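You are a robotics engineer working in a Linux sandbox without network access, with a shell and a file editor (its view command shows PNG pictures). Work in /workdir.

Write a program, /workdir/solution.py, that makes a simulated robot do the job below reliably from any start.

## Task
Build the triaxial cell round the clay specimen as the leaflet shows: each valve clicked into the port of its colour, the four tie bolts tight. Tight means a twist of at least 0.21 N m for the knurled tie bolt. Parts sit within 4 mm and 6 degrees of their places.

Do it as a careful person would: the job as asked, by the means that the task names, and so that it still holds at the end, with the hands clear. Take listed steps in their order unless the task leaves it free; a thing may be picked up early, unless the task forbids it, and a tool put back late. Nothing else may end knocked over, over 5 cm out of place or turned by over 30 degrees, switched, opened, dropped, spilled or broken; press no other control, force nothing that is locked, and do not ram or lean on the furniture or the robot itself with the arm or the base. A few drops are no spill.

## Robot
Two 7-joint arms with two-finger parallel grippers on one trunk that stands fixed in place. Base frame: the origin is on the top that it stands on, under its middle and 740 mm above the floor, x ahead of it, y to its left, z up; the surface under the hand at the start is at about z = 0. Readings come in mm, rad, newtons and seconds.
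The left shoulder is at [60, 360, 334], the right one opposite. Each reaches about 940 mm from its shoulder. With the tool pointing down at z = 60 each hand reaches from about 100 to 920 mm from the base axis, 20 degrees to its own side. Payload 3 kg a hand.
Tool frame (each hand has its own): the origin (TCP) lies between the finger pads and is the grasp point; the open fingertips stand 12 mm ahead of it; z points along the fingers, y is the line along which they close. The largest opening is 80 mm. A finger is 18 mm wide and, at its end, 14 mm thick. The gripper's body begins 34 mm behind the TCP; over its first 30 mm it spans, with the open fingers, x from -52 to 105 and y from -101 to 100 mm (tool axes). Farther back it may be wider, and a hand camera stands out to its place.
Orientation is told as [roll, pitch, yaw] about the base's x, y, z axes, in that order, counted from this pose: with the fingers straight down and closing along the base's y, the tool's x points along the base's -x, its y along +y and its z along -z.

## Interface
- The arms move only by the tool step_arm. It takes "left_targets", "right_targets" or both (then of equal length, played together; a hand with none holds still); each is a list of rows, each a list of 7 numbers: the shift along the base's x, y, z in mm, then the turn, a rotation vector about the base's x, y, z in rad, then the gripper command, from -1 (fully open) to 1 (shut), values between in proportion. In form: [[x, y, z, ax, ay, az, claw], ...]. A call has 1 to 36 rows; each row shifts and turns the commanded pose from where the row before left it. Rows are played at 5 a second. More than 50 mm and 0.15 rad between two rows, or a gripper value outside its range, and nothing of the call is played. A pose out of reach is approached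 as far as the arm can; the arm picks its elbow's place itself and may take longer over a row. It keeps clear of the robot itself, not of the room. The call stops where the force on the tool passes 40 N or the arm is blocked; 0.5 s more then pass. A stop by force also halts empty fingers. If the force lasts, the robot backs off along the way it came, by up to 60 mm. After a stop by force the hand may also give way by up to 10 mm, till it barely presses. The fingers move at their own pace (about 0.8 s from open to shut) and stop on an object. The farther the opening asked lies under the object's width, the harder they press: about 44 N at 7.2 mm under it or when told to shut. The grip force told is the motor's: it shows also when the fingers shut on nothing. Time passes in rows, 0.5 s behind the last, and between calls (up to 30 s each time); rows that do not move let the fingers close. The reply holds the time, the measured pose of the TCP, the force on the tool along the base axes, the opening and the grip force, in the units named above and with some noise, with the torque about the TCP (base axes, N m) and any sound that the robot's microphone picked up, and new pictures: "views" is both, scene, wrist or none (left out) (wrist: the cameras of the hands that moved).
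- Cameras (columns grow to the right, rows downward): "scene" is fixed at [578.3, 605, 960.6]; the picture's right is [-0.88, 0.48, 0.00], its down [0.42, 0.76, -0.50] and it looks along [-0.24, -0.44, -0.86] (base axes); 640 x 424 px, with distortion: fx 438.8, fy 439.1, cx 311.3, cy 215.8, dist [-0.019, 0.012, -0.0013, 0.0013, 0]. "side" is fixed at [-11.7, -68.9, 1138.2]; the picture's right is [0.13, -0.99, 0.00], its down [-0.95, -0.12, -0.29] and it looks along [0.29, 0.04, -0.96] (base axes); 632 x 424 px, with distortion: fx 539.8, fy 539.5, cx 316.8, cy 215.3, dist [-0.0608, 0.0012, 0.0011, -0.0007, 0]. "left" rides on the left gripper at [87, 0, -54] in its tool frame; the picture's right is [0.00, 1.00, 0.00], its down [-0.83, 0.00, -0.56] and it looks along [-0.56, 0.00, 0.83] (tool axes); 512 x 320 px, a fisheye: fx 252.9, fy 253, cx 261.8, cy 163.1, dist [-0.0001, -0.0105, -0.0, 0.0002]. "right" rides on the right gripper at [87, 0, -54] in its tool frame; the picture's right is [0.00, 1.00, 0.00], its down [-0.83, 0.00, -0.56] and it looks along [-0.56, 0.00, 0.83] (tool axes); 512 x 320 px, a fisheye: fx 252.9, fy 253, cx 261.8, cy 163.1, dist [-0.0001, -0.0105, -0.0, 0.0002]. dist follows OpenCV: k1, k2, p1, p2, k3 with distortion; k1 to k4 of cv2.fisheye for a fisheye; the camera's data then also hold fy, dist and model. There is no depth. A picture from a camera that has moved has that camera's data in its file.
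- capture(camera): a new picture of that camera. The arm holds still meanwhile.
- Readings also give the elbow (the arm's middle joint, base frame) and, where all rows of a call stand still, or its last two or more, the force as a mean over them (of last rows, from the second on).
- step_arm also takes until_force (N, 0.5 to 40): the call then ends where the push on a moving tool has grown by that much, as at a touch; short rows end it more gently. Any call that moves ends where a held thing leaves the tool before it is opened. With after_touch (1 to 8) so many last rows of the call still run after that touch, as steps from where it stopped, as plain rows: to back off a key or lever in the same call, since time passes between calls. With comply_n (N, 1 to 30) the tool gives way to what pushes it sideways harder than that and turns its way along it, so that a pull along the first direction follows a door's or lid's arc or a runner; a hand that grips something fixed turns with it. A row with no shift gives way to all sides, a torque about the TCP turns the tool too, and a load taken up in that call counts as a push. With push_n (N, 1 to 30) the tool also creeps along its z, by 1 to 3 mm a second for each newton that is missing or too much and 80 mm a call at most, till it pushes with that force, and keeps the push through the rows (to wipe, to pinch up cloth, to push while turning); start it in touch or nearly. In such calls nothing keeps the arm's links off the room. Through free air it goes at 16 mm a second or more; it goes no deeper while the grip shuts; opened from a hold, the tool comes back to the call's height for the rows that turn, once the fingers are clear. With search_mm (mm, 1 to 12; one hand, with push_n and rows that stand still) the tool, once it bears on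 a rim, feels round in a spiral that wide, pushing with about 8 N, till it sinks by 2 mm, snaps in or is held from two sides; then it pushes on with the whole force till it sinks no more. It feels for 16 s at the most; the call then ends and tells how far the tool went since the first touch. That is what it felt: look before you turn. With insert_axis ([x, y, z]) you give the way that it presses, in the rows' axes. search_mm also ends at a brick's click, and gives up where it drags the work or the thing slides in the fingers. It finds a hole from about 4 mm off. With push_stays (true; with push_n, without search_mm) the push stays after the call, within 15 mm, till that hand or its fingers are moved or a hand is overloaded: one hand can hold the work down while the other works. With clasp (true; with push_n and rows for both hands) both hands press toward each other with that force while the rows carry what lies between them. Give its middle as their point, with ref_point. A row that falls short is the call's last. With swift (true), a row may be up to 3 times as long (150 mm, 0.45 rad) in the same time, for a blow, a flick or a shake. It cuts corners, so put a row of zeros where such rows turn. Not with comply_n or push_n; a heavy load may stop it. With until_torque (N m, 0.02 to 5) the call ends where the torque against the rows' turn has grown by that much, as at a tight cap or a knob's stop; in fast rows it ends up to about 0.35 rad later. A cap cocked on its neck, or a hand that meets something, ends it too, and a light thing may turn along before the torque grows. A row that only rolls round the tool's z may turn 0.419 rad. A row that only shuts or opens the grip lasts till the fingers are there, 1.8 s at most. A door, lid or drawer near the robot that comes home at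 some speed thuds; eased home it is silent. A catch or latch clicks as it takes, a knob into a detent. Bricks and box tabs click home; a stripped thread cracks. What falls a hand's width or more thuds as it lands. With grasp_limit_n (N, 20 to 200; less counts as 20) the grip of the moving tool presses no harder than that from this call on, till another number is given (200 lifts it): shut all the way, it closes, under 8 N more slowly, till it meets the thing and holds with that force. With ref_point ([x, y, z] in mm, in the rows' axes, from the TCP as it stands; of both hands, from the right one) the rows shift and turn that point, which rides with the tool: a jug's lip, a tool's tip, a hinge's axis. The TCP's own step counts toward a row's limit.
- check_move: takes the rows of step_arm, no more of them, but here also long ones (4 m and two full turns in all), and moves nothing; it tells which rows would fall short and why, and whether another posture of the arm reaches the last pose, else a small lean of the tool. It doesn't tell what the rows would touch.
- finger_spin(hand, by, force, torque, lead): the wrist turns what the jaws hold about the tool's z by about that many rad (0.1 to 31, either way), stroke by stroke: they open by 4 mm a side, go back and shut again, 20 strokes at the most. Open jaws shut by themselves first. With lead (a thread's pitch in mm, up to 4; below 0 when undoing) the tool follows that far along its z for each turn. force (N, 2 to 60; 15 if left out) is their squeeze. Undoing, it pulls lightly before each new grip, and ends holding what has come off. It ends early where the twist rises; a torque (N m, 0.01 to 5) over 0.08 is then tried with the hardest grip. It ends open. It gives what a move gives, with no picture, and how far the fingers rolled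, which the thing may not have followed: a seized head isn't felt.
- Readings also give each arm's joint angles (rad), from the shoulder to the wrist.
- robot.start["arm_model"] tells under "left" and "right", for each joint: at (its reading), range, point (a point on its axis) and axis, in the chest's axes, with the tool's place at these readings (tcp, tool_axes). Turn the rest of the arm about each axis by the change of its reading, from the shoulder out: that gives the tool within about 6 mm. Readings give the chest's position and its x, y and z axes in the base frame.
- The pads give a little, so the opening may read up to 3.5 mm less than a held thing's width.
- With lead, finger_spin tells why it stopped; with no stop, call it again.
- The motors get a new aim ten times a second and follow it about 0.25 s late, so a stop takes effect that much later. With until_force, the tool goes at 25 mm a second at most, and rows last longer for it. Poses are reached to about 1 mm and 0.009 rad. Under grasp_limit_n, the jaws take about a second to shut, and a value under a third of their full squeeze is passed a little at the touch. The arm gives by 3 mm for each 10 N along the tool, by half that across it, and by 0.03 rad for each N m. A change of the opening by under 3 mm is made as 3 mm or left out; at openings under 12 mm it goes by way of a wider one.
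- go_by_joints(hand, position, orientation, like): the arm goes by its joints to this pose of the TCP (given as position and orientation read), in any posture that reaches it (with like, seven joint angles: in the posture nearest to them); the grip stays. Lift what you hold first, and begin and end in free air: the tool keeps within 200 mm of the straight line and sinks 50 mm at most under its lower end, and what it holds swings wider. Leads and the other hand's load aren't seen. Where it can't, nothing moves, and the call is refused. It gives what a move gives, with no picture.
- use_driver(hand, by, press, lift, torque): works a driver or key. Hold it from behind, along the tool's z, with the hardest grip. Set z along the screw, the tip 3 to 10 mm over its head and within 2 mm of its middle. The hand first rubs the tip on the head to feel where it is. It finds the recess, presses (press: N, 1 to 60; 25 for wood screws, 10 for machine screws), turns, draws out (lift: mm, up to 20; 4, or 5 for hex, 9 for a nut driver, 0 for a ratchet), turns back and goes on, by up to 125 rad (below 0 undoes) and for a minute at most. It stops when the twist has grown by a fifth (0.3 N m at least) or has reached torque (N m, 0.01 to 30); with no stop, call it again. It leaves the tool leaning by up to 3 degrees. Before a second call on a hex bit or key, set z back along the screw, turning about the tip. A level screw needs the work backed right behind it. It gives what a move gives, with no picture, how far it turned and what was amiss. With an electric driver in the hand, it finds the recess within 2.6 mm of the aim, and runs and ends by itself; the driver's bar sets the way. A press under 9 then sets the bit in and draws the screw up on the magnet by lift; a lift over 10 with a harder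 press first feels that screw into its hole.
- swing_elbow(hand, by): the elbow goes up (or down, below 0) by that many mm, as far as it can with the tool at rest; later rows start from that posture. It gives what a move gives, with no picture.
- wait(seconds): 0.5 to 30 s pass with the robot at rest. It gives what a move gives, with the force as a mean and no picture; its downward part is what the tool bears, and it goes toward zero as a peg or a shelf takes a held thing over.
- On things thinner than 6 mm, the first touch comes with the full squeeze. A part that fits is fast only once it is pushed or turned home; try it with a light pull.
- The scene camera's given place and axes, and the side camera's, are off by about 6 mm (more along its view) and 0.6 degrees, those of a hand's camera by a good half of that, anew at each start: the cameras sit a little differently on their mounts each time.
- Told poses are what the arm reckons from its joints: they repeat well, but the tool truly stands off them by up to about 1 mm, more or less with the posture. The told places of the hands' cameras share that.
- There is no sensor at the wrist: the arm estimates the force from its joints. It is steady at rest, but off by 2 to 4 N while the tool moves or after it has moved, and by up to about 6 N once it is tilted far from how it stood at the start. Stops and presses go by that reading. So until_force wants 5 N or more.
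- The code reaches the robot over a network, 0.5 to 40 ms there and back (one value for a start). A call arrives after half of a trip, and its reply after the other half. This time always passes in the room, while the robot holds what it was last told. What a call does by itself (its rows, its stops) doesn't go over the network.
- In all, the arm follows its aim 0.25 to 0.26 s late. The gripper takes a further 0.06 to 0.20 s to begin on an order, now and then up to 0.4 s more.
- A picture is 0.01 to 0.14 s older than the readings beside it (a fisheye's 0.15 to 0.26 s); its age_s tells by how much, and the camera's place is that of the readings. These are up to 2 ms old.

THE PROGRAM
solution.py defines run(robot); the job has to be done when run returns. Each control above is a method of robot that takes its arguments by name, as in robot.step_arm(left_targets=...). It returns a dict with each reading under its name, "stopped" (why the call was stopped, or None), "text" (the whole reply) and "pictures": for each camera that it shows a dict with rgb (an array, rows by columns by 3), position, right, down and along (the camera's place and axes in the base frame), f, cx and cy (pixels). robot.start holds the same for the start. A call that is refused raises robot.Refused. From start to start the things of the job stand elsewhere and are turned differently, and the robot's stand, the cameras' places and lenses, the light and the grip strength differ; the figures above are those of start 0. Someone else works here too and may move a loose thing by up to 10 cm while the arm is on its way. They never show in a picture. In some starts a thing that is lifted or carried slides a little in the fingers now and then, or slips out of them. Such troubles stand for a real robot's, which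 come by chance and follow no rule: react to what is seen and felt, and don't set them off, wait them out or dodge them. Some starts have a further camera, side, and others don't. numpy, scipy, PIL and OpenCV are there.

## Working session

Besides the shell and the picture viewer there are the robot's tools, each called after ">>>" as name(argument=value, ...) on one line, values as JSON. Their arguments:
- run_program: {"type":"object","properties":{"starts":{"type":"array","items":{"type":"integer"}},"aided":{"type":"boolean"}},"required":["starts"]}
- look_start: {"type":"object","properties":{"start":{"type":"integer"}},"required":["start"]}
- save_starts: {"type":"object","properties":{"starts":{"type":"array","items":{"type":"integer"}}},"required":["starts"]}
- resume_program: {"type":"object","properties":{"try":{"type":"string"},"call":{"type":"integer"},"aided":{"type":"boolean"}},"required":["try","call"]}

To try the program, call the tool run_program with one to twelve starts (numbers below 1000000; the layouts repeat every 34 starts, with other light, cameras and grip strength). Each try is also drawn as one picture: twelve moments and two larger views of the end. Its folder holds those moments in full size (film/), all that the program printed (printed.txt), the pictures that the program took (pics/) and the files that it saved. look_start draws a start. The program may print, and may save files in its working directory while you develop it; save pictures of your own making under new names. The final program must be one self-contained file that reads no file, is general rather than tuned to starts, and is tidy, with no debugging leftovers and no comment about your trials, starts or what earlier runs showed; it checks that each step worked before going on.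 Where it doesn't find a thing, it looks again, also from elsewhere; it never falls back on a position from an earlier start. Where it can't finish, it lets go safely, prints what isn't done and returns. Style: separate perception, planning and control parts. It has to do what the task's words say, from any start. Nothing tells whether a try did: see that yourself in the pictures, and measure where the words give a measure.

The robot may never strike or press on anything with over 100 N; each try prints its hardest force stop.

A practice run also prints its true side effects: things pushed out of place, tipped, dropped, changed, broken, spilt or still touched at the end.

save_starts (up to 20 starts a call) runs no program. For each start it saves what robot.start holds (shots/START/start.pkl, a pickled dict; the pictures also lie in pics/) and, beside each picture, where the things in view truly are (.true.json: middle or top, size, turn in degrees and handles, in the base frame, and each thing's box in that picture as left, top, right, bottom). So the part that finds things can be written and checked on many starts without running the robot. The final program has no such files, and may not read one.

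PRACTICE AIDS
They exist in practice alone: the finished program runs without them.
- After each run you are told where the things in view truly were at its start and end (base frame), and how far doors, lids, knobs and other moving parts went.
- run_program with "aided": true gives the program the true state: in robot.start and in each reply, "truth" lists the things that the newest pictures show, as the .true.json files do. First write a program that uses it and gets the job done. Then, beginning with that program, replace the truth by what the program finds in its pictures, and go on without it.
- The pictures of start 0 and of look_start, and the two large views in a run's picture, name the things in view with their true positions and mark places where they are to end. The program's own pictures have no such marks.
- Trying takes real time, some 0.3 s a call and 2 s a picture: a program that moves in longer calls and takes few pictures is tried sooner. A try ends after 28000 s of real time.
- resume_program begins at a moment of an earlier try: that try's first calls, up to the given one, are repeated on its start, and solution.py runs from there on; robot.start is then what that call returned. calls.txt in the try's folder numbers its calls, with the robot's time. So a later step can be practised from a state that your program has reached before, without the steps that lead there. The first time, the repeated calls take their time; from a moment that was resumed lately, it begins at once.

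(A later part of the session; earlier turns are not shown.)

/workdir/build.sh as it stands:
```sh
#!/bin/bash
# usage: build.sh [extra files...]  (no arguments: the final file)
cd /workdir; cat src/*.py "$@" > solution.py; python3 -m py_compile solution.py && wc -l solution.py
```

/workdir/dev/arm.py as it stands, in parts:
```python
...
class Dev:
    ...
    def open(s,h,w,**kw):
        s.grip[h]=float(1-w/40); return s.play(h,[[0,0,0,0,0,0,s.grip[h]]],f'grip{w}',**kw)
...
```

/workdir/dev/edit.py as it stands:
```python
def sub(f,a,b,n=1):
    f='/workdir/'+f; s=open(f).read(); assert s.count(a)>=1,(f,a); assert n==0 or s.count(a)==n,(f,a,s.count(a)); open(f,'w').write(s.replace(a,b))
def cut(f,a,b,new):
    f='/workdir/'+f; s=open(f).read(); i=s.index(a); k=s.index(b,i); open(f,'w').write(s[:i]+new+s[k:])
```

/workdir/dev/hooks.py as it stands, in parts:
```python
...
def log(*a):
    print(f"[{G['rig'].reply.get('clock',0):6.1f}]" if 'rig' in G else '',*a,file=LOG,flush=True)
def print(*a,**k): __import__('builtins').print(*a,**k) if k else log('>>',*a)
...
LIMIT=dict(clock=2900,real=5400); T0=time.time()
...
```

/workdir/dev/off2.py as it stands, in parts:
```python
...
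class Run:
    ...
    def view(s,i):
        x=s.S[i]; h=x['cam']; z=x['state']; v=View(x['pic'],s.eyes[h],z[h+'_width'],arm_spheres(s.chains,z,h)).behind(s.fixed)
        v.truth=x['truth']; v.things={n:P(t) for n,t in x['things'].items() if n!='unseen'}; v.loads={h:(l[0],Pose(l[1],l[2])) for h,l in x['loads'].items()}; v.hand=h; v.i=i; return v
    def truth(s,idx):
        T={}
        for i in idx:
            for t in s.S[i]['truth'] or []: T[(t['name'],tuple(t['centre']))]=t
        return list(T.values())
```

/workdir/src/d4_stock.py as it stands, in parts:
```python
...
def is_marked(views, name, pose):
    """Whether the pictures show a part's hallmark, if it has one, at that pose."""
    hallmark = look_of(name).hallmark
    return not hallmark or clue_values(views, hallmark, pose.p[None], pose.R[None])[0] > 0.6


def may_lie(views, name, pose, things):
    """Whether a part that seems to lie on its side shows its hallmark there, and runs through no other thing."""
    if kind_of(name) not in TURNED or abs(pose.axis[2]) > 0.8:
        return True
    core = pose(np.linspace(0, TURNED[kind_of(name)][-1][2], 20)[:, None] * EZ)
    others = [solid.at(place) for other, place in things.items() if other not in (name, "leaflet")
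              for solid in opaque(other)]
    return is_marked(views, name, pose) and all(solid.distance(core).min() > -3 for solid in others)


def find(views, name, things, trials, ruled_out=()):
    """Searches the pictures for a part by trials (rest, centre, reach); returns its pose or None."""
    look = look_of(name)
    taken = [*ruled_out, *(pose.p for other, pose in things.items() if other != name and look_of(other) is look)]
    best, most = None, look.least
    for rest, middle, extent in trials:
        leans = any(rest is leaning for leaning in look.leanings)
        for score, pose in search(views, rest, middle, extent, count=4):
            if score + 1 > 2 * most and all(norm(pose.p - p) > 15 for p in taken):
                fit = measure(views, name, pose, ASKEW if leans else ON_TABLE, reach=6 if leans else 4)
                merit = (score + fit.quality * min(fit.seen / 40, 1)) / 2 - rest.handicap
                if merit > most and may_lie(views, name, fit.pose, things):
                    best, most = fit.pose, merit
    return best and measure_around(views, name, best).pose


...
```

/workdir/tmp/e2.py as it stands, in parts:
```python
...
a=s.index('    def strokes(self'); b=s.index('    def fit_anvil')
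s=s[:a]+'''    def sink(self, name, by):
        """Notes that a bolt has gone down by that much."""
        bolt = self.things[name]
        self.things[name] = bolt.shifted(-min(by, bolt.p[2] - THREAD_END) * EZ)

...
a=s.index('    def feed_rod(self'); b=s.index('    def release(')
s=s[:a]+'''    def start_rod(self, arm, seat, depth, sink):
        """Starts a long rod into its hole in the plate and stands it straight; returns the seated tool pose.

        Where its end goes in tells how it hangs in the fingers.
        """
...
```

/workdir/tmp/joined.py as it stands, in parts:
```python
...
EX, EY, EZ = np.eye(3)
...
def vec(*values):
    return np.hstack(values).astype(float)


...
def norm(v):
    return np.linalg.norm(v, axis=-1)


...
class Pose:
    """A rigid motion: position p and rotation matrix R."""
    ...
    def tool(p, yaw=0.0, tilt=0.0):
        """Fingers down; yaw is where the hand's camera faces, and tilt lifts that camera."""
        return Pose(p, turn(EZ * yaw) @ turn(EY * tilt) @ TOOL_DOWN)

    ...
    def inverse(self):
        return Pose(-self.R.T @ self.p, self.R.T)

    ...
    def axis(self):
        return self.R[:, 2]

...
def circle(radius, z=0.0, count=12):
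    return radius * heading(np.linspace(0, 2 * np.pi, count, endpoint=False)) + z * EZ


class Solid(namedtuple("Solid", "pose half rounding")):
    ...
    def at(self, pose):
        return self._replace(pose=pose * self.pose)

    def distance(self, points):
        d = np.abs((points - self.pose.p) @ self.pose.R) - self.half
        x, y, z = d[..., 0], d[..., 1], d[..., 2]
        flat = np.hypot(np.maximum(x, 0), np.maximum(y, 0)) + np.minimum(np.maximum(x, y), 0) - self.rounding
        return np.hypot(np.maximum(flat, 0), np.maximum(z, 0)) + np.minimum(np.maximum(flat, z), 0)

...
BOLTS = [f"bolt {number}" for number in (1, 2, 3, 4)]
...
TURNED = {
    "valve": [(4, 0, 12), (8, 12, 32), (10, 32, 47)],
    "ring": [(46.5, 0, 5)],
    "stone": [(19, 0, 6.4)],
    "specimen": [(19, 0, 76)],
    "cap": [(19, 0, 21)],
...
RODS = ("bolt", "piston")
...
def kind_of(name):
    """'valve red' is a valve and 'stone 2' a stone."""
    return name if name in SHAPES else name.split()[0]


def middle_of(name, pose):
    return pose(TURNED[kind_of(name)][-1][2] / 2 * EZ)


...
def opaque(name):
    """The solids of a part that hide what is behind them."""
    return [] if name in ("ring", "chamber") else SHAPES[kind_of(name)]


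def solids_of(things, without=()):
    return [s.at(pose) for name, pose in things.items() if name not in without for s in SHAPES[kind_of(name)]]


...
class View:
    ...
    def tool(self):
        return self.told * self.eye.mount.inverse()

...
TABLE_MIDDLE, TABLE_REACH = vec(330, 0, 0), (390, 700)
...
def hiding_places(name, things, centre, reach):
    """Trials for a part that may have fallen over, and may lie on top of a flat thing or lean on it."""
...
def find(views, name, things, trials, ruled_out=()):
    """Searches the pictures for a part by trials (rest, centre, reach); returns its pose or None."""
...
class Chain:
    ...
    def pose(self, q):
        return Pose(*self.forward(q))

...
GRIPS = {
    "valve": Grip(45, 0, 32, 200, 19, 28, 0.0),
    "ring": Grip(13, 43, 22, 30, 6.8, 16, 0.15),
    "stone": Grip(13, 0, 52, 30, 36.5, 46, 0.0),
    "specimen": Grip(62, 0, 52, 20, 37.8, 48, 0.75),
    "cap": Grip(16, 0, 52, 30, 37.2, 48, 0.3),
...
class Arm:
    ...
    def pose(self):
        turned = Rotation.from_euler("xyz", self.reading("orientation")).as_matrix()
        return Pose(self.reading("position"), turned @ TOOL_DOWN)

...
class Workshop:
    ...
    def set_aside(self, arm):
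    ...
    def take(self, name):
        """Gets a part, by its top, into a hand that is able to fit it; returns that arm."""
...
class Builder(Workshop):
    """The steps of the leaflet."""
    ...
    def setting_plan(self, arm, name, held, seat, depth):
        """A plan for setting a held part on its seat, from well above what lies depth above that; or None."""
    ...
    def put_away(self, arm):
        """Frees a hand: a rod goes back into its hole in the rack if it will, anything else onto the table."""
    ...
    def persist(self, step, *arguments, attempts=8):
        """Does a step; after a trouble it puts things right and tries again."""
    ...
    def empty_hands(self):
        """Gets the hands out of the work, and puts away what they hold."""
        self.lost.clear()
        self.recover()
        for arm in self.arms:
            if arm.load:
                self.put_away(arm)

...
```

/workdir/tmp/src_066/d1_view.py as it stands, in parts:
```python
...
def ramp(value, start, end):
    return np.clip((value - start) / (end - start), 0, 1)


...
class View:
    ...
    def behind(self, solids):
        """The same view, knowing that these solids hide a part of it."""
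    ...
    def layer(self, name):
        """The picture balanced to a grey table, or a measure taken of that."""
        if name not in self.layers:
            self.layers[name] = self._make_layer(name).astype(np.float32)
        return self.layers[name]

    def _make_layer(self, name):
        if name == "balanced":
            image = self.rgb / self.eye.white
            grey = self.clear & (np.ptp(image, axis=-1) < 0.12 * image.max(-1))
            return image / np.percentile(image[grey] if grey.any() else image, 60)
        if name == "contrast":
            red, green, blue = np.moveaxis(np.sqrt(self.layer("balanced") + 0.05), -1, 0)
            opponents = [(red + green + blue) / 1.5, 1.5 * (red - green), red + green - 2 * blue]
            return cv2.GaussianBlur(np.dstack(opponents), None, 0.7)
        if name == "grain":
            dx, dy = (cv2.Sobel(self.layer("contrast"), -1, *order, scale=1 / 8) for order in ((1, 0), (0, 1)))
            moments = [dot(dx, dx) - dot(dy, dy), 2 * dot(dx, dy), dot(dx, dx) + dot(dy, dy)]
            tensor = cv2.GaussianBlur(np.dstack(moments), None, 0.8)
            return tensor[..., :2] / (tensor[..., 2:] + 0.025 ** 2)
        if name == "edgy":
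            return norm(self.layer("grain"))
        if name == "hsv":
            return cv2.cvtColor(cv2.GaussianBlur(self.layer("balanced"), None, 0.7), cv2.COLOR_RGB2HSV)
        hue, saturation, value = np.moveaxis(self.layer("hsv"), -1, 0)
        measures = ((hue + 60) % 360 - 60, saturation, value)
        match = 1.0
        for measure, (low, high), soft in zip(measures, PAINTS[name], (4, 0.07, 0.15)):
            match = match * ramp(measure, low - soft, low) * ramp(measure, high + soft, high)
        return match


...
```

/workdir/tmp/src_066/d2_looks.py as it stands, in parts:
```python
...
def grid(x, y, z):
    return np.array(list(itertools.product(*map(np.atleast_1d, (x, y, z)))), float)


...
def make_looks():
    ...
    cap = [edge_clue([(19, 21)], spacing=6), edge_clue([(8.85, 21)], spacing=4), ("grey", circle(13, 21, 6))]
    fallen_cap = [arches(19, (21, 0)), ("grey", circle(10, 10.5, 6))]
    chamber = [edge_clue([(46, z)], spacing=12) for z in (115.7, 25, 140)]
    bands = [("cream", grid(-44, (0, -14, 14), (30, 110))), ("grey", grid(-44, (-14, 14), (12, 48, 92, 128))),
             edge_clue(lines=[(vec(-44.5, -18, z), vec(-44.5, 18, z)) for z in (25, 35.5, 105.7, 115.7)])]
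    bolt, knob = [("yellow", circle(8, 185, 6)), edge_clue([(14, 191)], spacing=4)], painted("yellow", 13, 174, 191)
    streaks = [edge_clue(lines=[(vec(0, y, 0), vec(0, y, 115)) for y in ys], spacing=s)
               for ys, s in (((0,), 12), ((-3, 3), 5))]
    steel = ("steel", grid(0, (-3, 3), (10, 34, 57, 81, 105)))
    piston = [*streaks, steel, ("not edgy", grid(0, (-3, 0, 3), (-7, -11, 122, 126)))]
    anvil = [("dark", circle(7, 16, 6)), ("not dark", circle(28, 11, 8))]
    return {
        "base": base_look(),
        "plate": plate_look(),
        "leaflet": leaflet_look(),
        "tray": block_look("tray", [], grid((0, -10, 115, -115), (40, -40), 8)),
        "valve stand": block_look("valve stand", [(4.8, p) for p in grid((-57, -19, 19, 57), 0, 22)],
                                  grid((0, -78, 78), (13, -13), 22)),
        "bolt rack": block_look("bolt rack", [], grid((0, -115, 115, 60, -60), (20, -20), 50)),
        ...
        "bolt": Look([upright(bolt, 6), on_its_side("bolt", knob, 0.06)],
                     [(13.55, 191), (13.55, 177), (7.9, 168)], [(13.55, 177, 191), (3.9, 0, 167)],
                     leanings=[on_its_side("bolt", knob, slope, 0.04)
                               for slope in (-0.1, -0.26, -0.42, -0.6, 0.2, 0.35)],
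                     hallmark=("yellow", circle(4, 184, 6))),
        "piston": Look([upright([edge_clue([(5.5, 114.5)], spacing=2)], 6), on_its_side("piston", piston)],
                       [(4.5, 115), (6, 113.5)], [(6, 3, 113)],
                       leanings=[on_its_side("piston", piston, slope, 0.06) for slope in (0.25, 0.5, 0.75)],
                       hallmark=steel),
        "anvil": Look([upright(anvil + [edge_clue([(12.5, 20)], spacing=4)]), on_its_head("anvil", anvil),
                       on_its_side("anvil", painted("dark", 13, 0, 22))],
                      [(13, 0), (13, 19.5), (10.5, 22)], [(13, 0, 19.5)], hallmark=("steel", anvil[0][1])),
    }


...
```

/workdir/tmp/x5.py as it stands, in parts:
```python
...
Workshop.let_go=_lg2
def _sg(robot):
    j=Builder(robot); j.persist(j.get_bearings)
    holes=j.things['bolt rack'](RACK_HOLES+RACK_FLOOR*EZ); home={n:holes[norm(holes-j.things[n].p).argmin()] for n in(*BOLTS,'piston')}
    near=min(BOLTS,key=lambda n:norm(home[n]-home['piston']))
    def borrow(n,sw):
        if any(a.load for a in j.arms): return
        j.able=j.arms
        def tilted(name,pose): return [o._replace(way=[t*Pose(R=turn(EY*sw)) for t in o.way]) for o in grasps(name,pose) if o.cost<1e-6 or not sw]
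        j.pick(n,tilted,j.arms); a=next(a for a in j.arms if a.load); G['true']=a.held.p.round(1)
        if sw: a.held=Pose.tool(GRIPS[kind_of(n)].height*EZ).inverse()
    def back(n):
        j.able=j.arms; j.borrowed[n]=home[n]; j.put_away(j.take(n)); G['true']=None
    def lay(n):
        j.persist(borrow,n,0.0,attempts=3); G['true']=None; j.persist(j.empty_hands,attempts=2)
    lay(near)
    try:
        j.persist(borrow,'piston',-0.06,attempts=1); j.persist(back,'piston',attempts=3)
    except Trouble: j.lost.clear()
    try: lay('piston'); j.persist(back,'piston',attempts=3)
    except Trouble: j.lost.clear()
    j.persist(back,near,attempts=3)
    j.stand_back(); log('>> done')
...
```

```bash
cd /workdir && cat > tmp/e.py <<'EOF'
import sys; sys.path.insert(0,'/workdir/dev')
from edit import *
sub('src/d1_view.py','''        hue, saturation, value = np.moveaxis(self.layer("hsv"), -1, 0)
''','''        if name == "glint":
            streaks = cv2.morphologyEx(self.layer("hsv")[..., 2], cv2.MORPH_TOPHAT, np.ones((7, 7)))
            return ramp(cv2.dilate(streaks, np.ones((5, 5))), 0.04, 0.12)
        hue, saturation, value = np.moveaxis(self.layer("hsv"), -1, 0)
''')
sub('src/d2_looks.py','''    steel = ("steel", grid(0, (-3, 3), (10, 34, 57, 81, 105)))
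    piston = [*streaks, steel, ("not edgy", grid(0, (-3, 0, 3), (-7, -11, 122, 126)))]
''','''    glint = ("glint", grid(0, 0, 57.5 + 12 * vec(0, 1, -1, 2, -2, 3, -3, 4, -4)))
    piston = [glint, *streaks, ("steel", grid(0, (-3, 3), (10, 34, 57, 81, 105))),
              ("not edgy", grid(0, (-3, 0, 3), (-7, -11, 122, 126)))]
''')
sub('src/d2_looks.py','hallmark=steel),','hallmark=glint),')
EOF
python3 tmp/e.py; cd dev; cat > t_ps6.py <<'EOF'
from off2 import *
import time,sys
for pat in sys.argv[1:]:
    r=Run(pat); groups=[[40,41,42]]
    sv=[i for i,x in enumerate(r.S) if x['tag']=='survey' and i>40][:12]
    if len(sv)==12: groups.append(sv)
    for g in groups:
        V=[r.view(i) for i in g]; T=[t for t in r.truth(g) if t['name']=='loading piston']
        t=T[0]; c=vec(t['centre']); things={n:p for n,p in V[0].things.items() if n!='piston'}
        V=[v.behind(solids_of(things)) for v in V]; out=[]; t0=time.time(); ruled=[]
        trials=hiding_places('piston',things,c,190) if len(g)==3 else hiding_places('piston',things,TABLE_MIDDLE,TABLE_REACH)
        for k in range(2):
            p=find(V,'piston',things,trials,ruled)
            if p is None: out.append(None); break
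            e=norm(middle_of('piston',p)-c); out.append((round(e,1),middle_of('piston',p).round(),round(p.axis[2],2)))
            if e<15: break
            ruled.append(p.p)
        print(pat,len(g),t['centre'],t['tilt'],out,round(time.time()-t0),flush=True)
EOF
(timeout 280 python3 t_ps6.py 066_start155 066_start59 066_start41 &  timeout 280 python3 t_ps6.py 066_start33 066_start140; wait)
```

```text
066_start33 3 [177.0, -57.0, 18.0] 78 [(np.float64(2.5), array([177., -58.,  20.]), np.float64(0.19))] 10
066_start155 3 [184.0, -24.0, 6.0] 90 [(np.float64(2.5), array([182., -26.,   6.]), np.float64(0.0))] 10
066_start140 3 [220.0, -68.0, 6.0] 90 [(np.float64(1.1), array([219., -67.,   6.]), np.float64(0.0))] 8
066_start59 3 [423.0, -418.0, 6.0] 90 [(np.float64(0.3), array([ 423., -418.,    6.]), np.float64(0.0))] 8
066_start41 3 [496.0, -178.0, 6.0] 90 [(np.float64(297.7), array([240., -28.,  28.]), np.float64(0.0)), (np.float64(4.3), array([ 495., -182.,    6.]), np.float64(0.0))] 12
```

```bash
cd /workdir && cat > tmp/e.py <<'EOF'
import sys; sys.path.insert(0,'/workdir/dev')
from edit import *
cut('src/d4_stock.py','def may_lie(','def find(','''def may_lie(views, name, pose, things):
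    """Whether a part that seems to lie on its side shows its hallmark there, and runs through no other thing.

    A rod that is off the table also has to have its middle well over something that bears it.
    """
    if kind_of(name) not in TURNED or abs(pose.axis[2]) > 0.8:
        return True
    core = pose(np.linspace(0, TURNED[kind_of(name)][-1][2], 20)[:, None] * EZ)
    others = [solid.at(place) for other, place in things.items() if other not in (name, "leaflet")
              for solid in opaque(other)]
    if kind_of(name) in RODS and core[:, 2].min() > 18:
        beneath = core.mean(0) * [1, 1, 0] + circle(7, 4, 8)
        if not any(solid.distance(beneath).max() < 0 for solid in others):
            return False
    return is_marked(views, name, pose) and all(solid.distance(core).min() > -3 for solid in others)


''')
EOF
python3 tmp/e.py; cd dev; (timeout 280 python3 t_ps6.py 066_start155 066_start59 066_start41 &  timeout 280 python3 t_ps6.py 066_start33 066_start140; wait)
cd /workdir; python3 - <<'EOF'
s=open('tmp/x5.py').read(); head=s[:s.index('def _sg(robot):')]
open('tmp/x6.py','w').write(head+'''def _sg(robot):
    j=Builder(robot); j.persist(j.get_bearings)
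    near=min(BOLTS,key=lambda n:norm(j.homes[n]-j.homes['piston']))
    def lay(n):
        j.able=j.arms; a=j.take(n); j.set_aside(a)
    def back(n):
        if any(a.load and a.load!=n for a in j.arms): j.empty_hands()
        j.able=[a for a in j.arms if j.setting_plan(a,n,Pose.tool(GRIPS[kind_of(n)].height*EZ).inverse(),lambda v:(j.homes[n],EZ),50)] or j.arms
        j.put_away(j.take(n))
    for n in ('piston',near):
        try:
            j.persist(lay,n,attempts=2); j.persist(back,n,attempts=4)
        except Trouble:
            j.lost.clear(); j.persist(j.empty_hands,attempts=3)
    j.persist(j.stand_back,attempts=3); log('>> done')
_run=_sg
LIMIT['clock']=1100
''')
EOF
./build.sh dev/hooks.py tmp/x6.py
```

```text
066_start33 3 [177.0, -57.0, 18.0] 78 [(np.float64(2.5), array([177., -58.,  20.]), np.float64(0.19))] 9
066_start155 3 [184.0, -24.0, 6.0] 90 [(np.float64(2.5), array([182., -26.,   6.]), np.float64(0.0))] 9
066_start59 3 [423.0, -418.0, 6.0] 90 [(np.float64(0.3), array([ 423., -418.,    6.]), np.float64(0.0))] 7
066_start140 3 [220.0, -68.0, 6.0] 90 [(np.float64(1.1), array([219., -67.,   6.]), np.float64(0.0))] 8
066_start41 3 [496.0, -178.0, 6.0] 90 [(np.float64(297.7), array([240., -28.,  28.]), np.float64(0.0)), (np.float64(4.3), array([ 495., -182.,    6.]), np.float64(0.0))] 12
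3278 solution.py
```

>>> run_program(starts=[155,33,41,59], aided=true)

```text
start 155: the program ran to its end; ended at 736 s after 416 calls; force stops 0; side effects: none; picture: runs/067_start155/film.png
truly, at the start (base frame, mm): cell base middle [331.0, 32.0, 22.0], turned -88.0 degrees; porous stone middle [283.0, 294.0, 20.0], turned -73.0 degrees; porous stone middle [304.0, 227.0, 20.0], turned -73.0 degrees; clay specimen middle [454.0, 183.0, 38.0], turned -12.0 degrees; specimen top cap middle [417.0, -106.0, 11.0], turned -92.0 degrees; seal ring middle [255.0, 385.0, 20.0], turned -73.0 degrees; clear chamber middle [501.0, 339.0, 70.0], turned -84.0 degrees; top plate middle [119.0, 133.0, 23.0], turned -1.0 degrees; loading piston middle [313.0, -281.0, 64.0], turned -95.0 degrees; piston anvil middle [404.0, -177.0, 11.0], turned -165.0 degrees; red valve middle [185.0, -324.0, 9.0], turned -129.0 degrees; blue valve middle [165.0, -160.0, 9.0], turned -89.0 degrees; green valve middle [239.0, -420.0, 9.0], turned -91.0 degrees; yellow valve middle [295.0, -189.0, 9.0], turned 111.0 degrees; knurled tie bolt middle [363.0, -285.0, 102.0], turned -95.0 degrees; knurled tie bolt middle [412.0, -289.0, 102.0], turned -95.0 degrees
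truly, at the end (base frame, mm): cell base middle [331.0, 32.0, 22.0], turned -88.0 degrees; porous stone middle [283.0, 294.0, 20.0], turned -73.0 degrees; porous stone middle [304.0, 227.0, 20.0], turned -73.0 degrees; clay specimen middle [454.0, 183.0, 38.0], turned -12.0 degrees; specimen top cap middle [417.0, -106.0, 11.0], turned -92.0 degrees; seal ring middle [255.0, 385.0, 20.0], turned -73.0 degrees; clear chamber middle [501.0, 339.0, 70.0], turned -84.0 degrees; top plate middle [119.0, 133.0, 23.0], turned -1.0 degrees; loading piston middle [339.0, -120.0, 6.0], turned -165.0 degrees; piston anvil middle [404.0, -177.0, 11.0], turned -165.0 degrees; red valve middle [185.0, -324.0, 9.0], turned -129.0 degrees; blue valve middle [165.0, -160.0, 9.0], turned -89.0 degrees; green valve middle [239.0, -420.0, 9.0], turned -91.0 degrees; yellow valve middle [295.0, -189.0, 9.0], turned 111.0 degrees; knurled tie bolt middle [363.0, -284.0, 102.0], turned 165.0 degrees; knurled tie bolt middle [412.0, -289.0, 102.0], turned -95.0 degrees

start 33: the program ran to its end; ended at 445 s after 260 calls; force stops 0; side effects: none; picture: runs/067_start33/film.png
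truly, at the start (base frame, mm): cell base middle [364.0, 168.0, 22.0], turned -91.0 degrees; porous stone middle [260.0, 419.0, 20.0], turned -89.0 degrees; porous stone middle [261.0, 349.0, 20.0], turned -89.0 degrees; clay specimen middle [364.0, 305.0, 38.0], turned 38.0 degrees; specimen top cap middle [116.0, 200.0, 11.0], turned 61.0 degrees; seal ring middle [259.0, 514.0, 20.0], turned -89.0 degrees; clear chamber middle [432.0, 521.0, 70.0], turned 55.0 degrees; top plate middle [395.0, -2.0, 23.0], turned 2.0 degrees; loading piston middle [176.0, -248.0, 64.0], turned -79.0 degrees; piston anvil middle [171.0, 87.0, 11.0], turned 85.0 degrees; red valve middle [337.0, -122.0, 9.0], turned -63.0 degrees; blue valve middle [211.0, 193.0, 9.0], turned 158.0 degrees; green valve middle [495.0, -157.0, 9.0], turned -37.0 degrees; yellow valve middle [140.0, -116.0, 9.0], turned -65.0 degrees; knurled tie bolt middle [225.0, -238.0, 102.0], turned -79.0 degrees; knurled tie bolt middle [274.0, -228.0, 102.0], turned -79.0 degrees
truly, at the end (base frame, mm): cell base middle [364.0, 168.0, 22.0], turned -91.0 degrees; porous stone middle [260.0, 419.0, 20.0], turned -89.0 degrees; porous stone middle [261.0, 349.0, 20.0], turned -89.0 degrees; clay specimen middle [364.0, 305.0, 38.0], turned 38.0 degrees; specimen top cap middle [116.0, 200.0, 11.0], turned 61.0 degrees; seal ring middle [259.0, 514.0, 20.0], turned -89.0 degrees; clear chamber middle [432.0, 521.0, 70.0], turned 55.0 degrees; top plate middle [395.0, -2.0, 23.0], turned 2.0 degrees; loading piston middle [176.0, -248.0, 64.0], turned -79.0 degrees; piston anvil middle [171.0, 87.0, 11.0], turned 85.0 degrees; red valve middle [337.0, -122.0, 9.0], turned -63.0 degrees; blue valve middle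 [211.0, 193.0, 9.0], turned 158.0 degrees; green valve middle [495.0, -157.0, 9.0], turned -37.0 degrees; yellow valve middle [140.0, -116.0, 9.0], turned -65.0 degrees; knurled tie bolt middle [225.0, -238.0, 102.0], turned 120.0 degrees; knurled tie bolt middle [274.0, -228.0, 102.0], turned -79.0 degrees

start 41: the program ran to its end; ended at 804 s after 489 calls; force stops 0; side effects: none; picture: runs/067_start41/film.png
truly, at the start (base frame, mm): cell base middle [408.0, 158.0, 22.0], turned -77.0 degrees; porous stone middle [282.0, 405.0, 20.0], turned -81.0 degrees; porous stone middle [294.0, 335.0, 20.0], turned -81.0 degrees; clay specimen middle [179.0, 351.0, 38.0], turned 8.0 degrees; specimen top cap middle [431.0, 555.0, 11.0], turned 160.0 degrees; seal ring middle [267.0, 498.0, 20.0], turned -81.0 degrees; clear chamber middle [455.0, 367.0, 70.0], turned -156.0 degrees; top plate middle [410.0, -50.0, 23.0], turned -99.0 degrees; loading piston middle [207.0, -235.0, 64.0], turned -105.0 degrees; piston anvil middle [418.0, -164.0, 11.0], turned 86.0 degrees; red valve middle [210.0, 253.0, 9.0], turned 139.0 degrees; blue valve middle [264.0, 193.0, 9.0], turned 130.0 degrees; green valve middle [481.0, -278.0, 9.0], turned -117.0 degrees; yellow valve middle [531.0, -101.0, 9.0], turned -61.0 degrees; knurled tie bolt middle [256.0, -248.0, 102.0], turned -105.0 degrees; knurled tie bolt middle [304.0, -260.0, 102.0], turned -105.0 degrees
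truly, at the end (base frame, mm): cell base middle [408.0, 158.0, 22.0], turned -77.0 degrees; porous stone middle [282.0, 405.0, 20.0], turned -81.0 degrees; porous stone middle [294.0, 335.0, 20.0], turned -81.0 degrees; clay specimen middle [179.0, 351.0, 38.0], turned 8.0 degrees; specimen top cap middle [431.0, 555.0, 11.0], turned 160.0 degrees; seal ring middle [267.0, 498.0, 20.0], turned -81.0 degrees; clear chamber middle [455.0, 367.0, 70.0], turned -156.0 degrees; top plate middle [410.0, -50.0, 23.0], turned -99.0 degrees; loading piston middle [158.0, -125.0, 6.0], turned -29.0 degrees; piston anvil middle [418.0, -164.0, 11.0], turned 86.0 degrees; red valve middle [210.0, 253.0, 9.0], turned 139.0 degrees; blue valve middle [264.0, 193.0, 9.0], turned 130.0 degrees; green valve middle [481.0, -278.0, 9.0], turned -117.0 degrees; yellow valve middle [531.0, -101.0, 9.0], turned -61.0 degrees; knurled tie bolt middle [254.0, -246.0, 102.0], turned -96.0 degrees; knurled tie bolt middle [304.0, -260.0, 102.0], turned -105.0 degrees

start 59: the program ran to its end; ended at 750 s after 463 calls; force stops 0; side effects: none; picture: runs/067_start59/film.png
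truly, at the start (base frame, mm): cell base middle [351.0, -133.0, 22.0], turned -93.0 degrees; porous stone middle [245.0, 65.0, 20.0], turned -91.0 degrees; porous stone middle [244.0, -5.0, 20.0], turned -91.0 degrees; clay specimen middle [65.0, 78.0, 38.0], turned -36.0 degrees; specimen top cap middle [351.0, 226.0, 11.0], turned -104.0 degrees; seal ring middle [247.0, 160.0, 20.0], turned -91.0 degrees; clear chamber middle [427.0, 82.0, 70.0], turned -2.0 degrees; top plate middle [365.0, -303.0, 23.0], turned 87.0 degrees; loading piston middle [315.0, -584.0, 64.0], turned -77.0 degrees; piston anvil middle [186.0, -295.0, 11.0], turned -5.0 degrees; red valve middle [141.0, -448.0, 9.0], turned -85.0 degrees; blue valve middle [208.0, -137.0, 9.0], turned 65.0 degrees; green valve middle [323.0, -431.0, 9.0], turned -71.0 degrees; yellow valve middle [473.0, -261.0, 9.0], turned -69.0 degrees; knurled tie bolt middle [364.0, -573.0, 102.0], turned -77.0 degrees; knurled tie bolt middle [413.0, -561.0, 102.0], turned -77.0 degrees
truly, at the end (base frame, mm): cell base middle [351.0, -133.0, 22.0], turned -93.0 degrees; porous stone middle [245.0, 65.0, 20.0], turned -91.0 degrees; porous stone middle [244.0, -5.0, 20.0], turned -91.0 degrees; clay specimen middle [65.0, 78.0, 38.0], turned -36.0 degrees; specimen top cap middle [351.0, 226.0, 11.0], turned -104.0 degrees; seal ring middle [247.0, 160.0, 20.0], turned -91.0 degrees; clear chamber middle [437.0, -7.0, 70.0], turned -1.0 degrees; top plate middle [365.0, -303.0, 23.0], turned 87.0 degrees; loading piston middle [149.0, -168.0, 6.0], turned 45.0 degrees; piston anvil middle [186.0, -295.0, 11.0], turned -5.0 degrees; red valve middle [141.0, -448.0, 9.0], turned -85.0 degrees; blue valve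 middle [208.0, -137.0, 9.0], turned 65.0 degrees; green valve middle [323.0, -431.0, 9.0], turned -71.0 degrees; yellow valve middle [473.0, -261.0, 9.0], turned -69.0 degrees; knurled tie bolt middle [364.0, -573.0, 102.0], turned 179.0 degrees; knurled tie bolt middle [413.0, -561.0, 102.0], turned -77.0 degrees
```

```bash
cd /workdir && ./build.sh && for s in 155 33 41 59; do echo "=== $s"; grep -v "step_arm\|   lower\|   held\|   around\|   measure\|calibrate" runs/067_start$s/log.txt | cut -c1-190 | head -64; done
```

```text
3085 solution.py
=== 155
[ 206.5]    reach_for piston grasps left cost 4.7 own 2.4 park -0.5 able ['left', 'right']
[ 212.5] == set_aside
[ 212.5]    laying_plan left cost 6.3 at [332.45 -93.42  66.78]
[ 229.6]    let_go piston tcp z 68 tilt 1.25 at [ 354. -177.    7.] []
[ 230.9] == seek piston
[ 261.6]    find piston [537.5 -61.2   6. ] err [199.6   1.3   0. ] tilt 90.0/90
[ 304.8]    find piston [ 540.02 -180.9     6.  ] err [199.7  -3.4   0. ] tilt 90.0/90
[ 304.8] >> Trouble: no hand has room at the piston.
[ 304.8] == recover
[ 311.9] == seek piston
[ 340.3]    find piston [537.42 -60.76   6.  ] err [199.5   1.7   0. ] tilt 90.0/90
[ 381.0]    find piston [ 539.99 -176.53    6.  ] err [199.8   1.    0. ] tilt 90.0/90
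[ 381.0] >> Trouble: no hand has room at the piston.
[ 381.0] == recover
[ 387.9] == seek piston
[ 415.7]    find piston [ 539.06 -160.31    6.  ] err [199.1  17.2   0. ] tilt 90.0/90
[ 456.8]    find piston [537.56 -60.75   6.  ] err [199.9   1.8   0. ] tilt 90.0/90
[ 456.8] >> Trouble: no hand has room at the piston.
[ 456.8] == recover
[ 463.8] == seek piston
[ 493.0]    find piston [537.48 -61.36   6.  ] err [199.8   1.2   0. ] tilt 90.0/90
[ 513.2]    refused go_by_joints was refused: it found no way there; nothing moved
[ 533.2]    find piston [537.42 -60.42   6.  ] err [199.6   2.1   0. ] tilt 90.0/90
[ 533.2] >> Trouble: no hand has room at the piston.
[ 533.2] == recover
[ 546.6]    reach_for bolt 1 grasps left cost 0.4 own 0.0 park -0.5 able ['left', 'right']
[ 552.2] == set_aside
[ 552.2]    laying_plan left cost 6.4 at [203.51  66.16  62.65]
[ 567.8]    let_go bolt 1 tcp z 64 tilt 1.25 at [ 158. -102.    5.] []
[ 569.1] == seek bolt 1
[ 600.7]    find bolt 1 [ 156.65 -108.29    3.99] err [ 0.3 -2.2  0.7] tilt 86.6/87
[ 632.0]    find bolt 1 [ 154.1  -106.87    3.99] err [-1.4 -1.   0.7] tilt 86.6/87
[ 652.8]    reach_for bolt 1 grasps right cost 0.7 own 0.0 park -0.5 able ['left', 'right']
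[ 661.1] == hand_over
[ 679.6]    let_go bolt 1 tcp z 275 tilt 0.47 at [ 329. -159.  208.] []
[ 682.3] == sight_rod
[ 696.8]    swing bolt 1 #64 q0.89 n85 was [  0.1   0.  184.3] now [  3.2   0.  184.3] applied None err [-0.9  0.1 -1.9] tilt 0.5/1
[ 696.8] == put_away
[ 715.0]    gauge -1.1 held [  3.2   -0.98 183.18]
[ 719.9]    dab in at [0.29 0.31 0.  ]
[ 723.1]    let_go bolt 1 tcp z 189 tilt 0.01 at [ 362. -285.    6.] []
[ 724.9] == recover
[ 735.4] >> done
[ 735.4] real 754 cpu 212
=== 33
[ 173.8] >> Trouble: no hand has room at the piston.
[ 173.8] == recover
[ 205.8] == seek piston
[ 232.2] >> Trouble: no hand has room at the piston.
[ 232.2] == recover
[ 245.4]    reach_for bolt 4 grasps left cost 0.3 own 0.0 park -1.9 able ['left', 'right']
[ 253.4] == set_aside
[ 253.4]    laying_plan left cost 4.4 at [195.82 125.92  95.68]
[ 267.2]    let_go bolt 4 tcp z 96 tilt 1.05 at [ 37. 127.   4.] []
[ 268.5] == seek bolt 4
[ 300.0]    find bolt 4 [ 27.01 128.05   3.99] err [0.3 1.  0.7] tilt 86.6/87
[ 326.9]    find bolt 4 [ 26.57 131.06   3.99] err [-0.1  2.   0.7] tilt 86.6/87
[ 347.3]    reach_for bolt 4 grasps right cost 3.3 own 1.0 park -1.9 able ['left']
[ 356.1] == hand_over
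[ 382.2]    let_go bolt 4 tcp z 274 tilt 0.46 at [ 329. -147.  194.] []
[ 384.9] == sight_rod
[ 398.6]    swing bolt 4 #42 q0.84 n92 was [  1.3   0.  184.2] now [-17.6   0.  183.6] applied None err [0.7 0.2 1.6] tilt 5.2/5
[ 398.6] == put_away
[ 421.9]    gauge 1.9 held [-17.77  -1.57 185.45]
[ 426.1]    dab in at [-0.04  0.08 -0.  ]
[ 429.5]    let_go bolt 4 tcp z 192 tilt 0.09 at [ 226. -239.    6.] []
[ 431.2] == recover
[ 444.7] >> done
[ 444.7] real 525 cpu 144
=== 41
[ 213.3]    reach_for piston grasps left cost 8.5 own 1.2 park -1.9 able ['left', 'right']
[ 219.9] == set_aside
[ 219.9]    laying_plan left cost 2.2 at [ 141.54 -149.11   71.12]
[ 231.1]    let_go piston tcp z 72 tilt 1.05 at [  71. -190.    6.] []
[ 232.5] == seek piston
[ 250.7]    refused go_by_joints was refused: it found no way there; nothing moved
[ 251.8]    refused go_by_joints was refused: it found no way there; nothing moved
[ 251.8]    refused go_by_joints was refused: it found no way there; nothing moved
[ 252.8]    refused go_by_joints was refused: it found no way there; nothing moved
[ 270.4]    find piston [  68.81 -192.24    6.  ] err [-0.4 -0.8  0. ] tilt 90.0/90
[ 308.6]    find piston [  67.23 -190.19    6.  ] err [-0.8 -0.8  0. ] tilt 90.0/90
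[ 320.8]    reach_for piston grasps left cost 1.9 own 1.0 park -1.9 able ['left', 'right']
[ 329.1] == hand_over
[ 357.2]    let_go piston tcp z 283 tilt 0.50 at [330.  93. 249.] []
[ 359.8] == sight_rod
[ 372.5]    swing piston #39 q0.88 n48 was [  0.3  -0.  106.3] now [ -1.6  -0.  106.3] applied None err [-1.  -0.1  1.8] tilt 0.9/0
[ 372.5] == put_away
[ 372.5] == set_aside
[ 372.5]    laying_plan right cost 2.6 at [176.94 -92.22  59.93]
[ 383.5]    let_go piston tcp z 61 tilt 1.05 at [ 131. -172.    7.] []
[ 384.8] == seek piston
[ 416.8]    find piston [ 128.95 -175.27    6.  ] err [-0.9 -0.1  0. ] tilt 90.0/90
[ 447.3]    find piston [ 128.7  -175.43    6.  ] err [-0.8 -0.5  0. ] tilt 90.0/90
[ 458.4]    reach_for bolt 4 grasps left cost 0.4 own 0.0 park -1.9 able ['left', 'right']
[ 467.7] == set_aside
[ 467.7]    laying_plan left cost 1.7 at [253.5   98.14  96.  ]
[ 477.4]    let_go bolt 4 tcp z 96 tilt 1.05 at [99. 57.  4.] []
[ 478.7] == seek bolt 4
[ 488.7] >> Trouble: no way for the right arm.
[ 488.7] == recover
[ 496.6] == seek bolt 4
[ 526.8]    find bolt 4 [86.84 53.85  3.99] err [-1.2 -0.2  0.7] tilt 86.6/87
[ 556.9]    find bolt 4 [86.85 55.48  3.99] err [-1.   0.8  0.7] tilt 86.6/87
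[ 577.8]    reach_for bolt 4 grasps right cost 0.7 own 0.0 park -0.5 able ['left', 'right']
[ 584.5] == hand_over
[ 607.4]    let_go bolt 4 tcp z 275 tilt 0.48 at [ 330. -159.  208.] []
[ 610.1] == sight_rod
[ 622.7]    swing bolt 4 #58 q0.84 n95 was [ -0.3  -0.  183.9] now [ -0.    0.  183.9] applied None err [ 0.1 -2.1  0.4] tilt 0.6/0
[ 622.7] == set_aside
[ 622.7]    laying_plan left cost 4.4 at [313.87  44.58  95.55]
[ 635.8]    let_go bolt 4 tcp z 95 tilt 1.05 at [201. 157.   4.] []
[ 637.1] == seek bolt 4
[ 665.2]    find bolt 4 [192.55 169.97   8.09] err [-1.2  3.4  5. ] tilt 86.5/87
[ 696.9]    find bolt 4 [194.34 168.3    3.99] err [-0.   1.1  0.7] tilt 86.6/87
[ 714.8]    reach_for bolt 4 grasps right cost 1.0 own 0.0 park -0.5 able ['left']
[ 719.9] == hand_over
[ 743.5]    let_go bolt 4 tcp z 274 tilt 0.47 at [ 329. -148.  197.] []
[ 746.2] == sight_rod
[ 759.7]    swing bolt 4 #69 q0.91 n93 was [ -0.1   0.  183.7] now [-16.5   0.  183.2] applied None err [ 0.4 -1.6  0.9] tilt 4.4/5
[ 759.7] == put_away
[ 781.8]    gauge 2.0 held [-16.58   0.78 185.17]
[ 786.7]    dab in at [-0.2  -0.38  0.  ]
[ 790.1]    let_go bolt 4 tcp z 192 tilt 0.08 at [ 256. -248.    6.] []
[ 791.9] == recover
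[ 804.3] >> done
[ 804.3] real 810 cpu 200
=== 59
[ 211.4]    reach_for piston grasps right cost 3.6 own 2.4 park -0.5 able ['left', 'right']
[ 218.1] == set_aside
[ 218.1]    laying_plan right cost 0.7 at [ 240.34 -518.83   66.48]
[ 232.6]    let_go piston tcp z 67 tilt 1.25 at [ 180. -580.    6.] []
[ 234.0] == seek piston
[ 258.8]    find piston [ 179.   -582.03    6.  ] err [ 1.2 -1.9  0. ] tilt 90.0/90
[ 289.6]    find piston [ 253.92 -495.78    6.  ] err [-5.3  3.2  0. ] tilt 90.0/90
[ 308.5]    reach_for piston grasps right cost 1.9 own 0.9 park -0.5 able ['left', 'right']
[ 314.5] == hand_over
[ 322.3]    refused go_by_joints was refused: it found no way there; nothing moved
[ 346.3] >> Trouble: the jaws shut to 0 mm on the piston.
[ 346.3] == recover
[ 349.7] == hand_over
[ 364.6] >> Trouble: the jaws shut to 0 mm on the piston.
[ 364.6] == recover
[ 368.0] == hand_over
[ 380.4] >> Trouble: the jaws shut to 0 mm on the piston.
[ 380.4] == recover
[ 383.8] == hand_over
[ 405.5] >> Trouble: the jaws shut to 0 mm on the piston.
[ 405.5] == recover
[ 408.9] == put_away
[ 408.9] == set_aside
[ 408.9]    laying_plan right cost 2.0 at [ 128.73 -149.04   56.57]
[ 417.8]    refused go_by_joints was refused: it found no way there; nothing moved
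[ 424.6]    let_go piston tcp z 56 tilt 0.00 at [ 103. -123.   56.] []
[ 425.9] == seek piston
[ 459.9]    find piston [ 192.49 -209.42    6.  ] err [ 1.1 -2.5  0. ] tilt 90.0/90
[ 499.2]    find piston [ 107.99 -128.37    6.  ] err [ 0.  -0.6  0. ] tilt 90.0/90
[ 517.8]    reach_for bolt 3 grasps right cost 0.6 own 0.0 park -0.5 able ['left', 'right']
[ 524.1] == set_aside
[ 524.1]    laying_plan right cost 0.8 at [ 140.68 -584.96   62.61]
[ 534.7]    let_go bolt 3 tcp z 63 tilt 1.25 at [ 293. -498.    4.] []
[ 536.1] == seek bolt 3
[ 550.1]    find bolt 3 [ 299.42 -494.69    3.99] err [2.5 1.2 0.7] tilt 86.6/87
[ 578.0]    find bolt 3 [ 290.85 -499.54    3.99] err [-5.8 -4.   0.7] tilt 86.6/87
[ 605.2]    reach_for bolt 3 pinches right cost 1.8 own 0.0 park -0.5 able ['right']
[ 611.2] == set_aside
[ 611.2]    laying_plan right cost 2.4 at [150.67 200.65  24.94]
[ 641.3]    let_go bolt 3 tcp z 24 tilt 0.00 at [119.  80.   4.] []
[ 666.6]    reach_for bolt 3 grasps left cost 1.9 own 0.0 park -0.5 able ['right']
[ 672.7] == hand_over
[ 676.5]    refused go_by_joints was refused: it found no way there; nothing moved
[ 697.6]    let_go bolt 3 tcp z 274 tilt 0.47 at [330. 159. 207.] []
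[ 700.3] == sight_rod
[ 714.0]    swing bolt 3 #70 q0.90 n92 was [ -1.1  -0.  184.1] now [  0.5   0.  184.1] applied None err [-0.4 -0.3 -0.3] tilt 0.1/0
[ 714.0] == put_away
[ 734.6]    gauge -0.2 held [  0.56  -0.14 183.9 ]
[ 739.6]    dab in at [-1.13  0.24  0.  ]
[ 743.6]    let_go bolt 3 tcp z 190 tilt 0.01 at [ 365. -574.    6.] []
[ 745.3] == recover
[ 749.8] >> done
[ 749.8] real 819 cpu 209
```

```bash
cd /workdir && sed -n '/232.6\]/,/368.0\]/p' runs/067_start59/log.txt | cut -c1-260
```

```text
[ 232.6]    let_go piston tcp z 67 tilt 1.25 at [ 180. -580.    6.] []
[ 234.0] == seek piston
[ 258.8]    measure rod_in_rack piston #29 q0.23 n110 moved [-0.4  0.2  0. ] err [ 96.1 -44.4  57.5] tilt 0.9/90
[ 258.8]    around piston #29 q0.69 n180 moved [0.2 0.3 0. ] err [ 1.2 -1.9  0. ] tilt 90.0/90
[ 258.8]    find piston [ 179.   -582.03    6.  ] err [ 1.2 -1.9  0. ] tilt 90.0/90
[ 289.6]    around piston #32 q0.67 n259 moved [-5.8  1.9  0. ] err [-5.3  3.2  0. ] tilt 90.0/90
[ 289.6]    find piston [ 253.92 -495.78    6.  ] err [-5.3  3.2  0. ] tilt 90.0/90
[ 289.6]    measure confirmed piston #32 q0.64 n259 moved [ 1.2 -1.2  0. ] err [-4.8  2.8  0. ] tilt 90.0/90
[ 289.6]    measure confirmed piston #32 q0.73 n259 moved [ 2.3 -1.7  4.4] err [-4.2  2.7  2.4] tilt 92.0/90
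[ 289.6]    measure confirmed piston #32 q0.52 n255 moved [ 0.8 -0.5  0. ] err [ 0.4 -0.9  0. ] tilt 90.0/90
[ 289.6]    measure confirmed piston #32 q0.57 n256 moved [-1.  -0.3 -3. ] err [-0.8 -1.2 -0.9] tilt 88.0/90
[ 305.3]    around piston #35 q0.69 n114 moved [-5.4 -5.6  0. ] err [-10.   -2.5   2.4] tilt 88.0/90
[ 308.5]    around piston #36 q0.72 n115 moved [-0.1  0.1  0. ] err [-10.   -2.4   2.4] tilt 88.0/90
[ 308.5]    reach_for piston grasps right cost 1.9 own 0.9 park -0.5 able ['left', 'right']
[ 311.5]     step_arm {'until_force': 9} R p=[197.1, -554.6, 14.5] F=[-0.8, 1.6, 2.1] Tz=0.19 w=25.7 g=0.0 
[ 313.2]     step_arm {'grasp_limit_n': 200} R p=[195.7, -554.9, 13.6] F=[0.4, 1.0, 2.2] Tz=0.15 w=10.9 g=35.7 
[ 314.5] == hand_over
[ 315.6]    held piston #37 q0.80 n33 moved [-4.2   0.08 -0.92 -0.01  7.19 -0.15] err [-5.4 -4.4 -4.4] tilt 95.4/90 before err [-8.1 -7.4  1.9] tilt 88.2/90
[ 322.3]    refused go_by_joints was refused: it found no way there; nothing moved
[ 330.2]    held piston #38 q0.78 n32 moved [-4.18  0.18 -2.83 -0.03 12.22 -0.07] err [ -0.5   2.6 -13.9] tilt 76.0/58 before err [-0.3 -3.7 -7. ] tilt 63.8/58
[ 333.8]    held piston #39 q0.86 n33 moved [-0.14 -0.02  0.7  -0.01 -1.27 -0.05] err [ -1.1   4.4 -12.9] tilt 68.9/52 before err [ -1.1   4.3 -13.6] tilt 70.2/52
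[ 340.9]    measure hand_over piston #40 q0.53 n96 moved [-0.4  0.   1.1] err [ -0.7   4.1 -11.4] tilt 68.6/52
[ 344.2]     step_arm {'until_force': 9} L p=[329.8, -0.6, 303.2] F=[5.7, 0.5, -1.5] Tz=-0.34 w=28.5 g=0.0 
[ 345.2]     step_arm {'grasp_limit_n': 200} L p=[329.8, -0.6, 303.1] F=[5.7, 0.5, -1.3] Tz=-0.35 w=0.0 g=24.6 
[ 346.3] >> Trouble: the jaws shut to 0 mm on the piston.
[ 346.3] == recover
[ 349.7] == hand_over
[ 350.8]    held piston #41 q0.81 n36 moved [ 4.06 -0.05 -1.04  0.02  2.2   0.05] err [ -0.6   0.5 -17. ] tilt 71.1/52 before err [ -0.7   3.6 -13.3] tilt 68.9/52
[ 354.2]    held piston #42 q0.81 n36 moved [-0.14 -0.01  0.3   0.   -0.49  0.01] err [ -0.5   1.2 -16.3] tilt 69.9/52 before err [ -0.5   1.  -16.6] tilt 70.4/52
[ 357.5]    measure hand_over piston #43 q0.58 n98 moved [-0.2 -0.6  1.4] err [ -0.6   1.1 -14.6] tilt 69.7/52
[ 362.3]     step_arm {'until_force': 9} L p=[329.1, -0.7, 302.4] F=[3.0, -0.1, -4.2] Tz=-0.33 w=28.1 g=0.0 
[ 363.4]     step_arm {'grasp_limit_n': 200} L p=[329.1, -0.6, 302.3] F=[2.9, 0.0, -3.8] Tz=-0.34 w=0.0 g=27.7 
[ 364.6] >> Trouble: the jaws shut to 0 mm on the piston.
[ 364.6] == recover
[ 368.0] == hand_over
```

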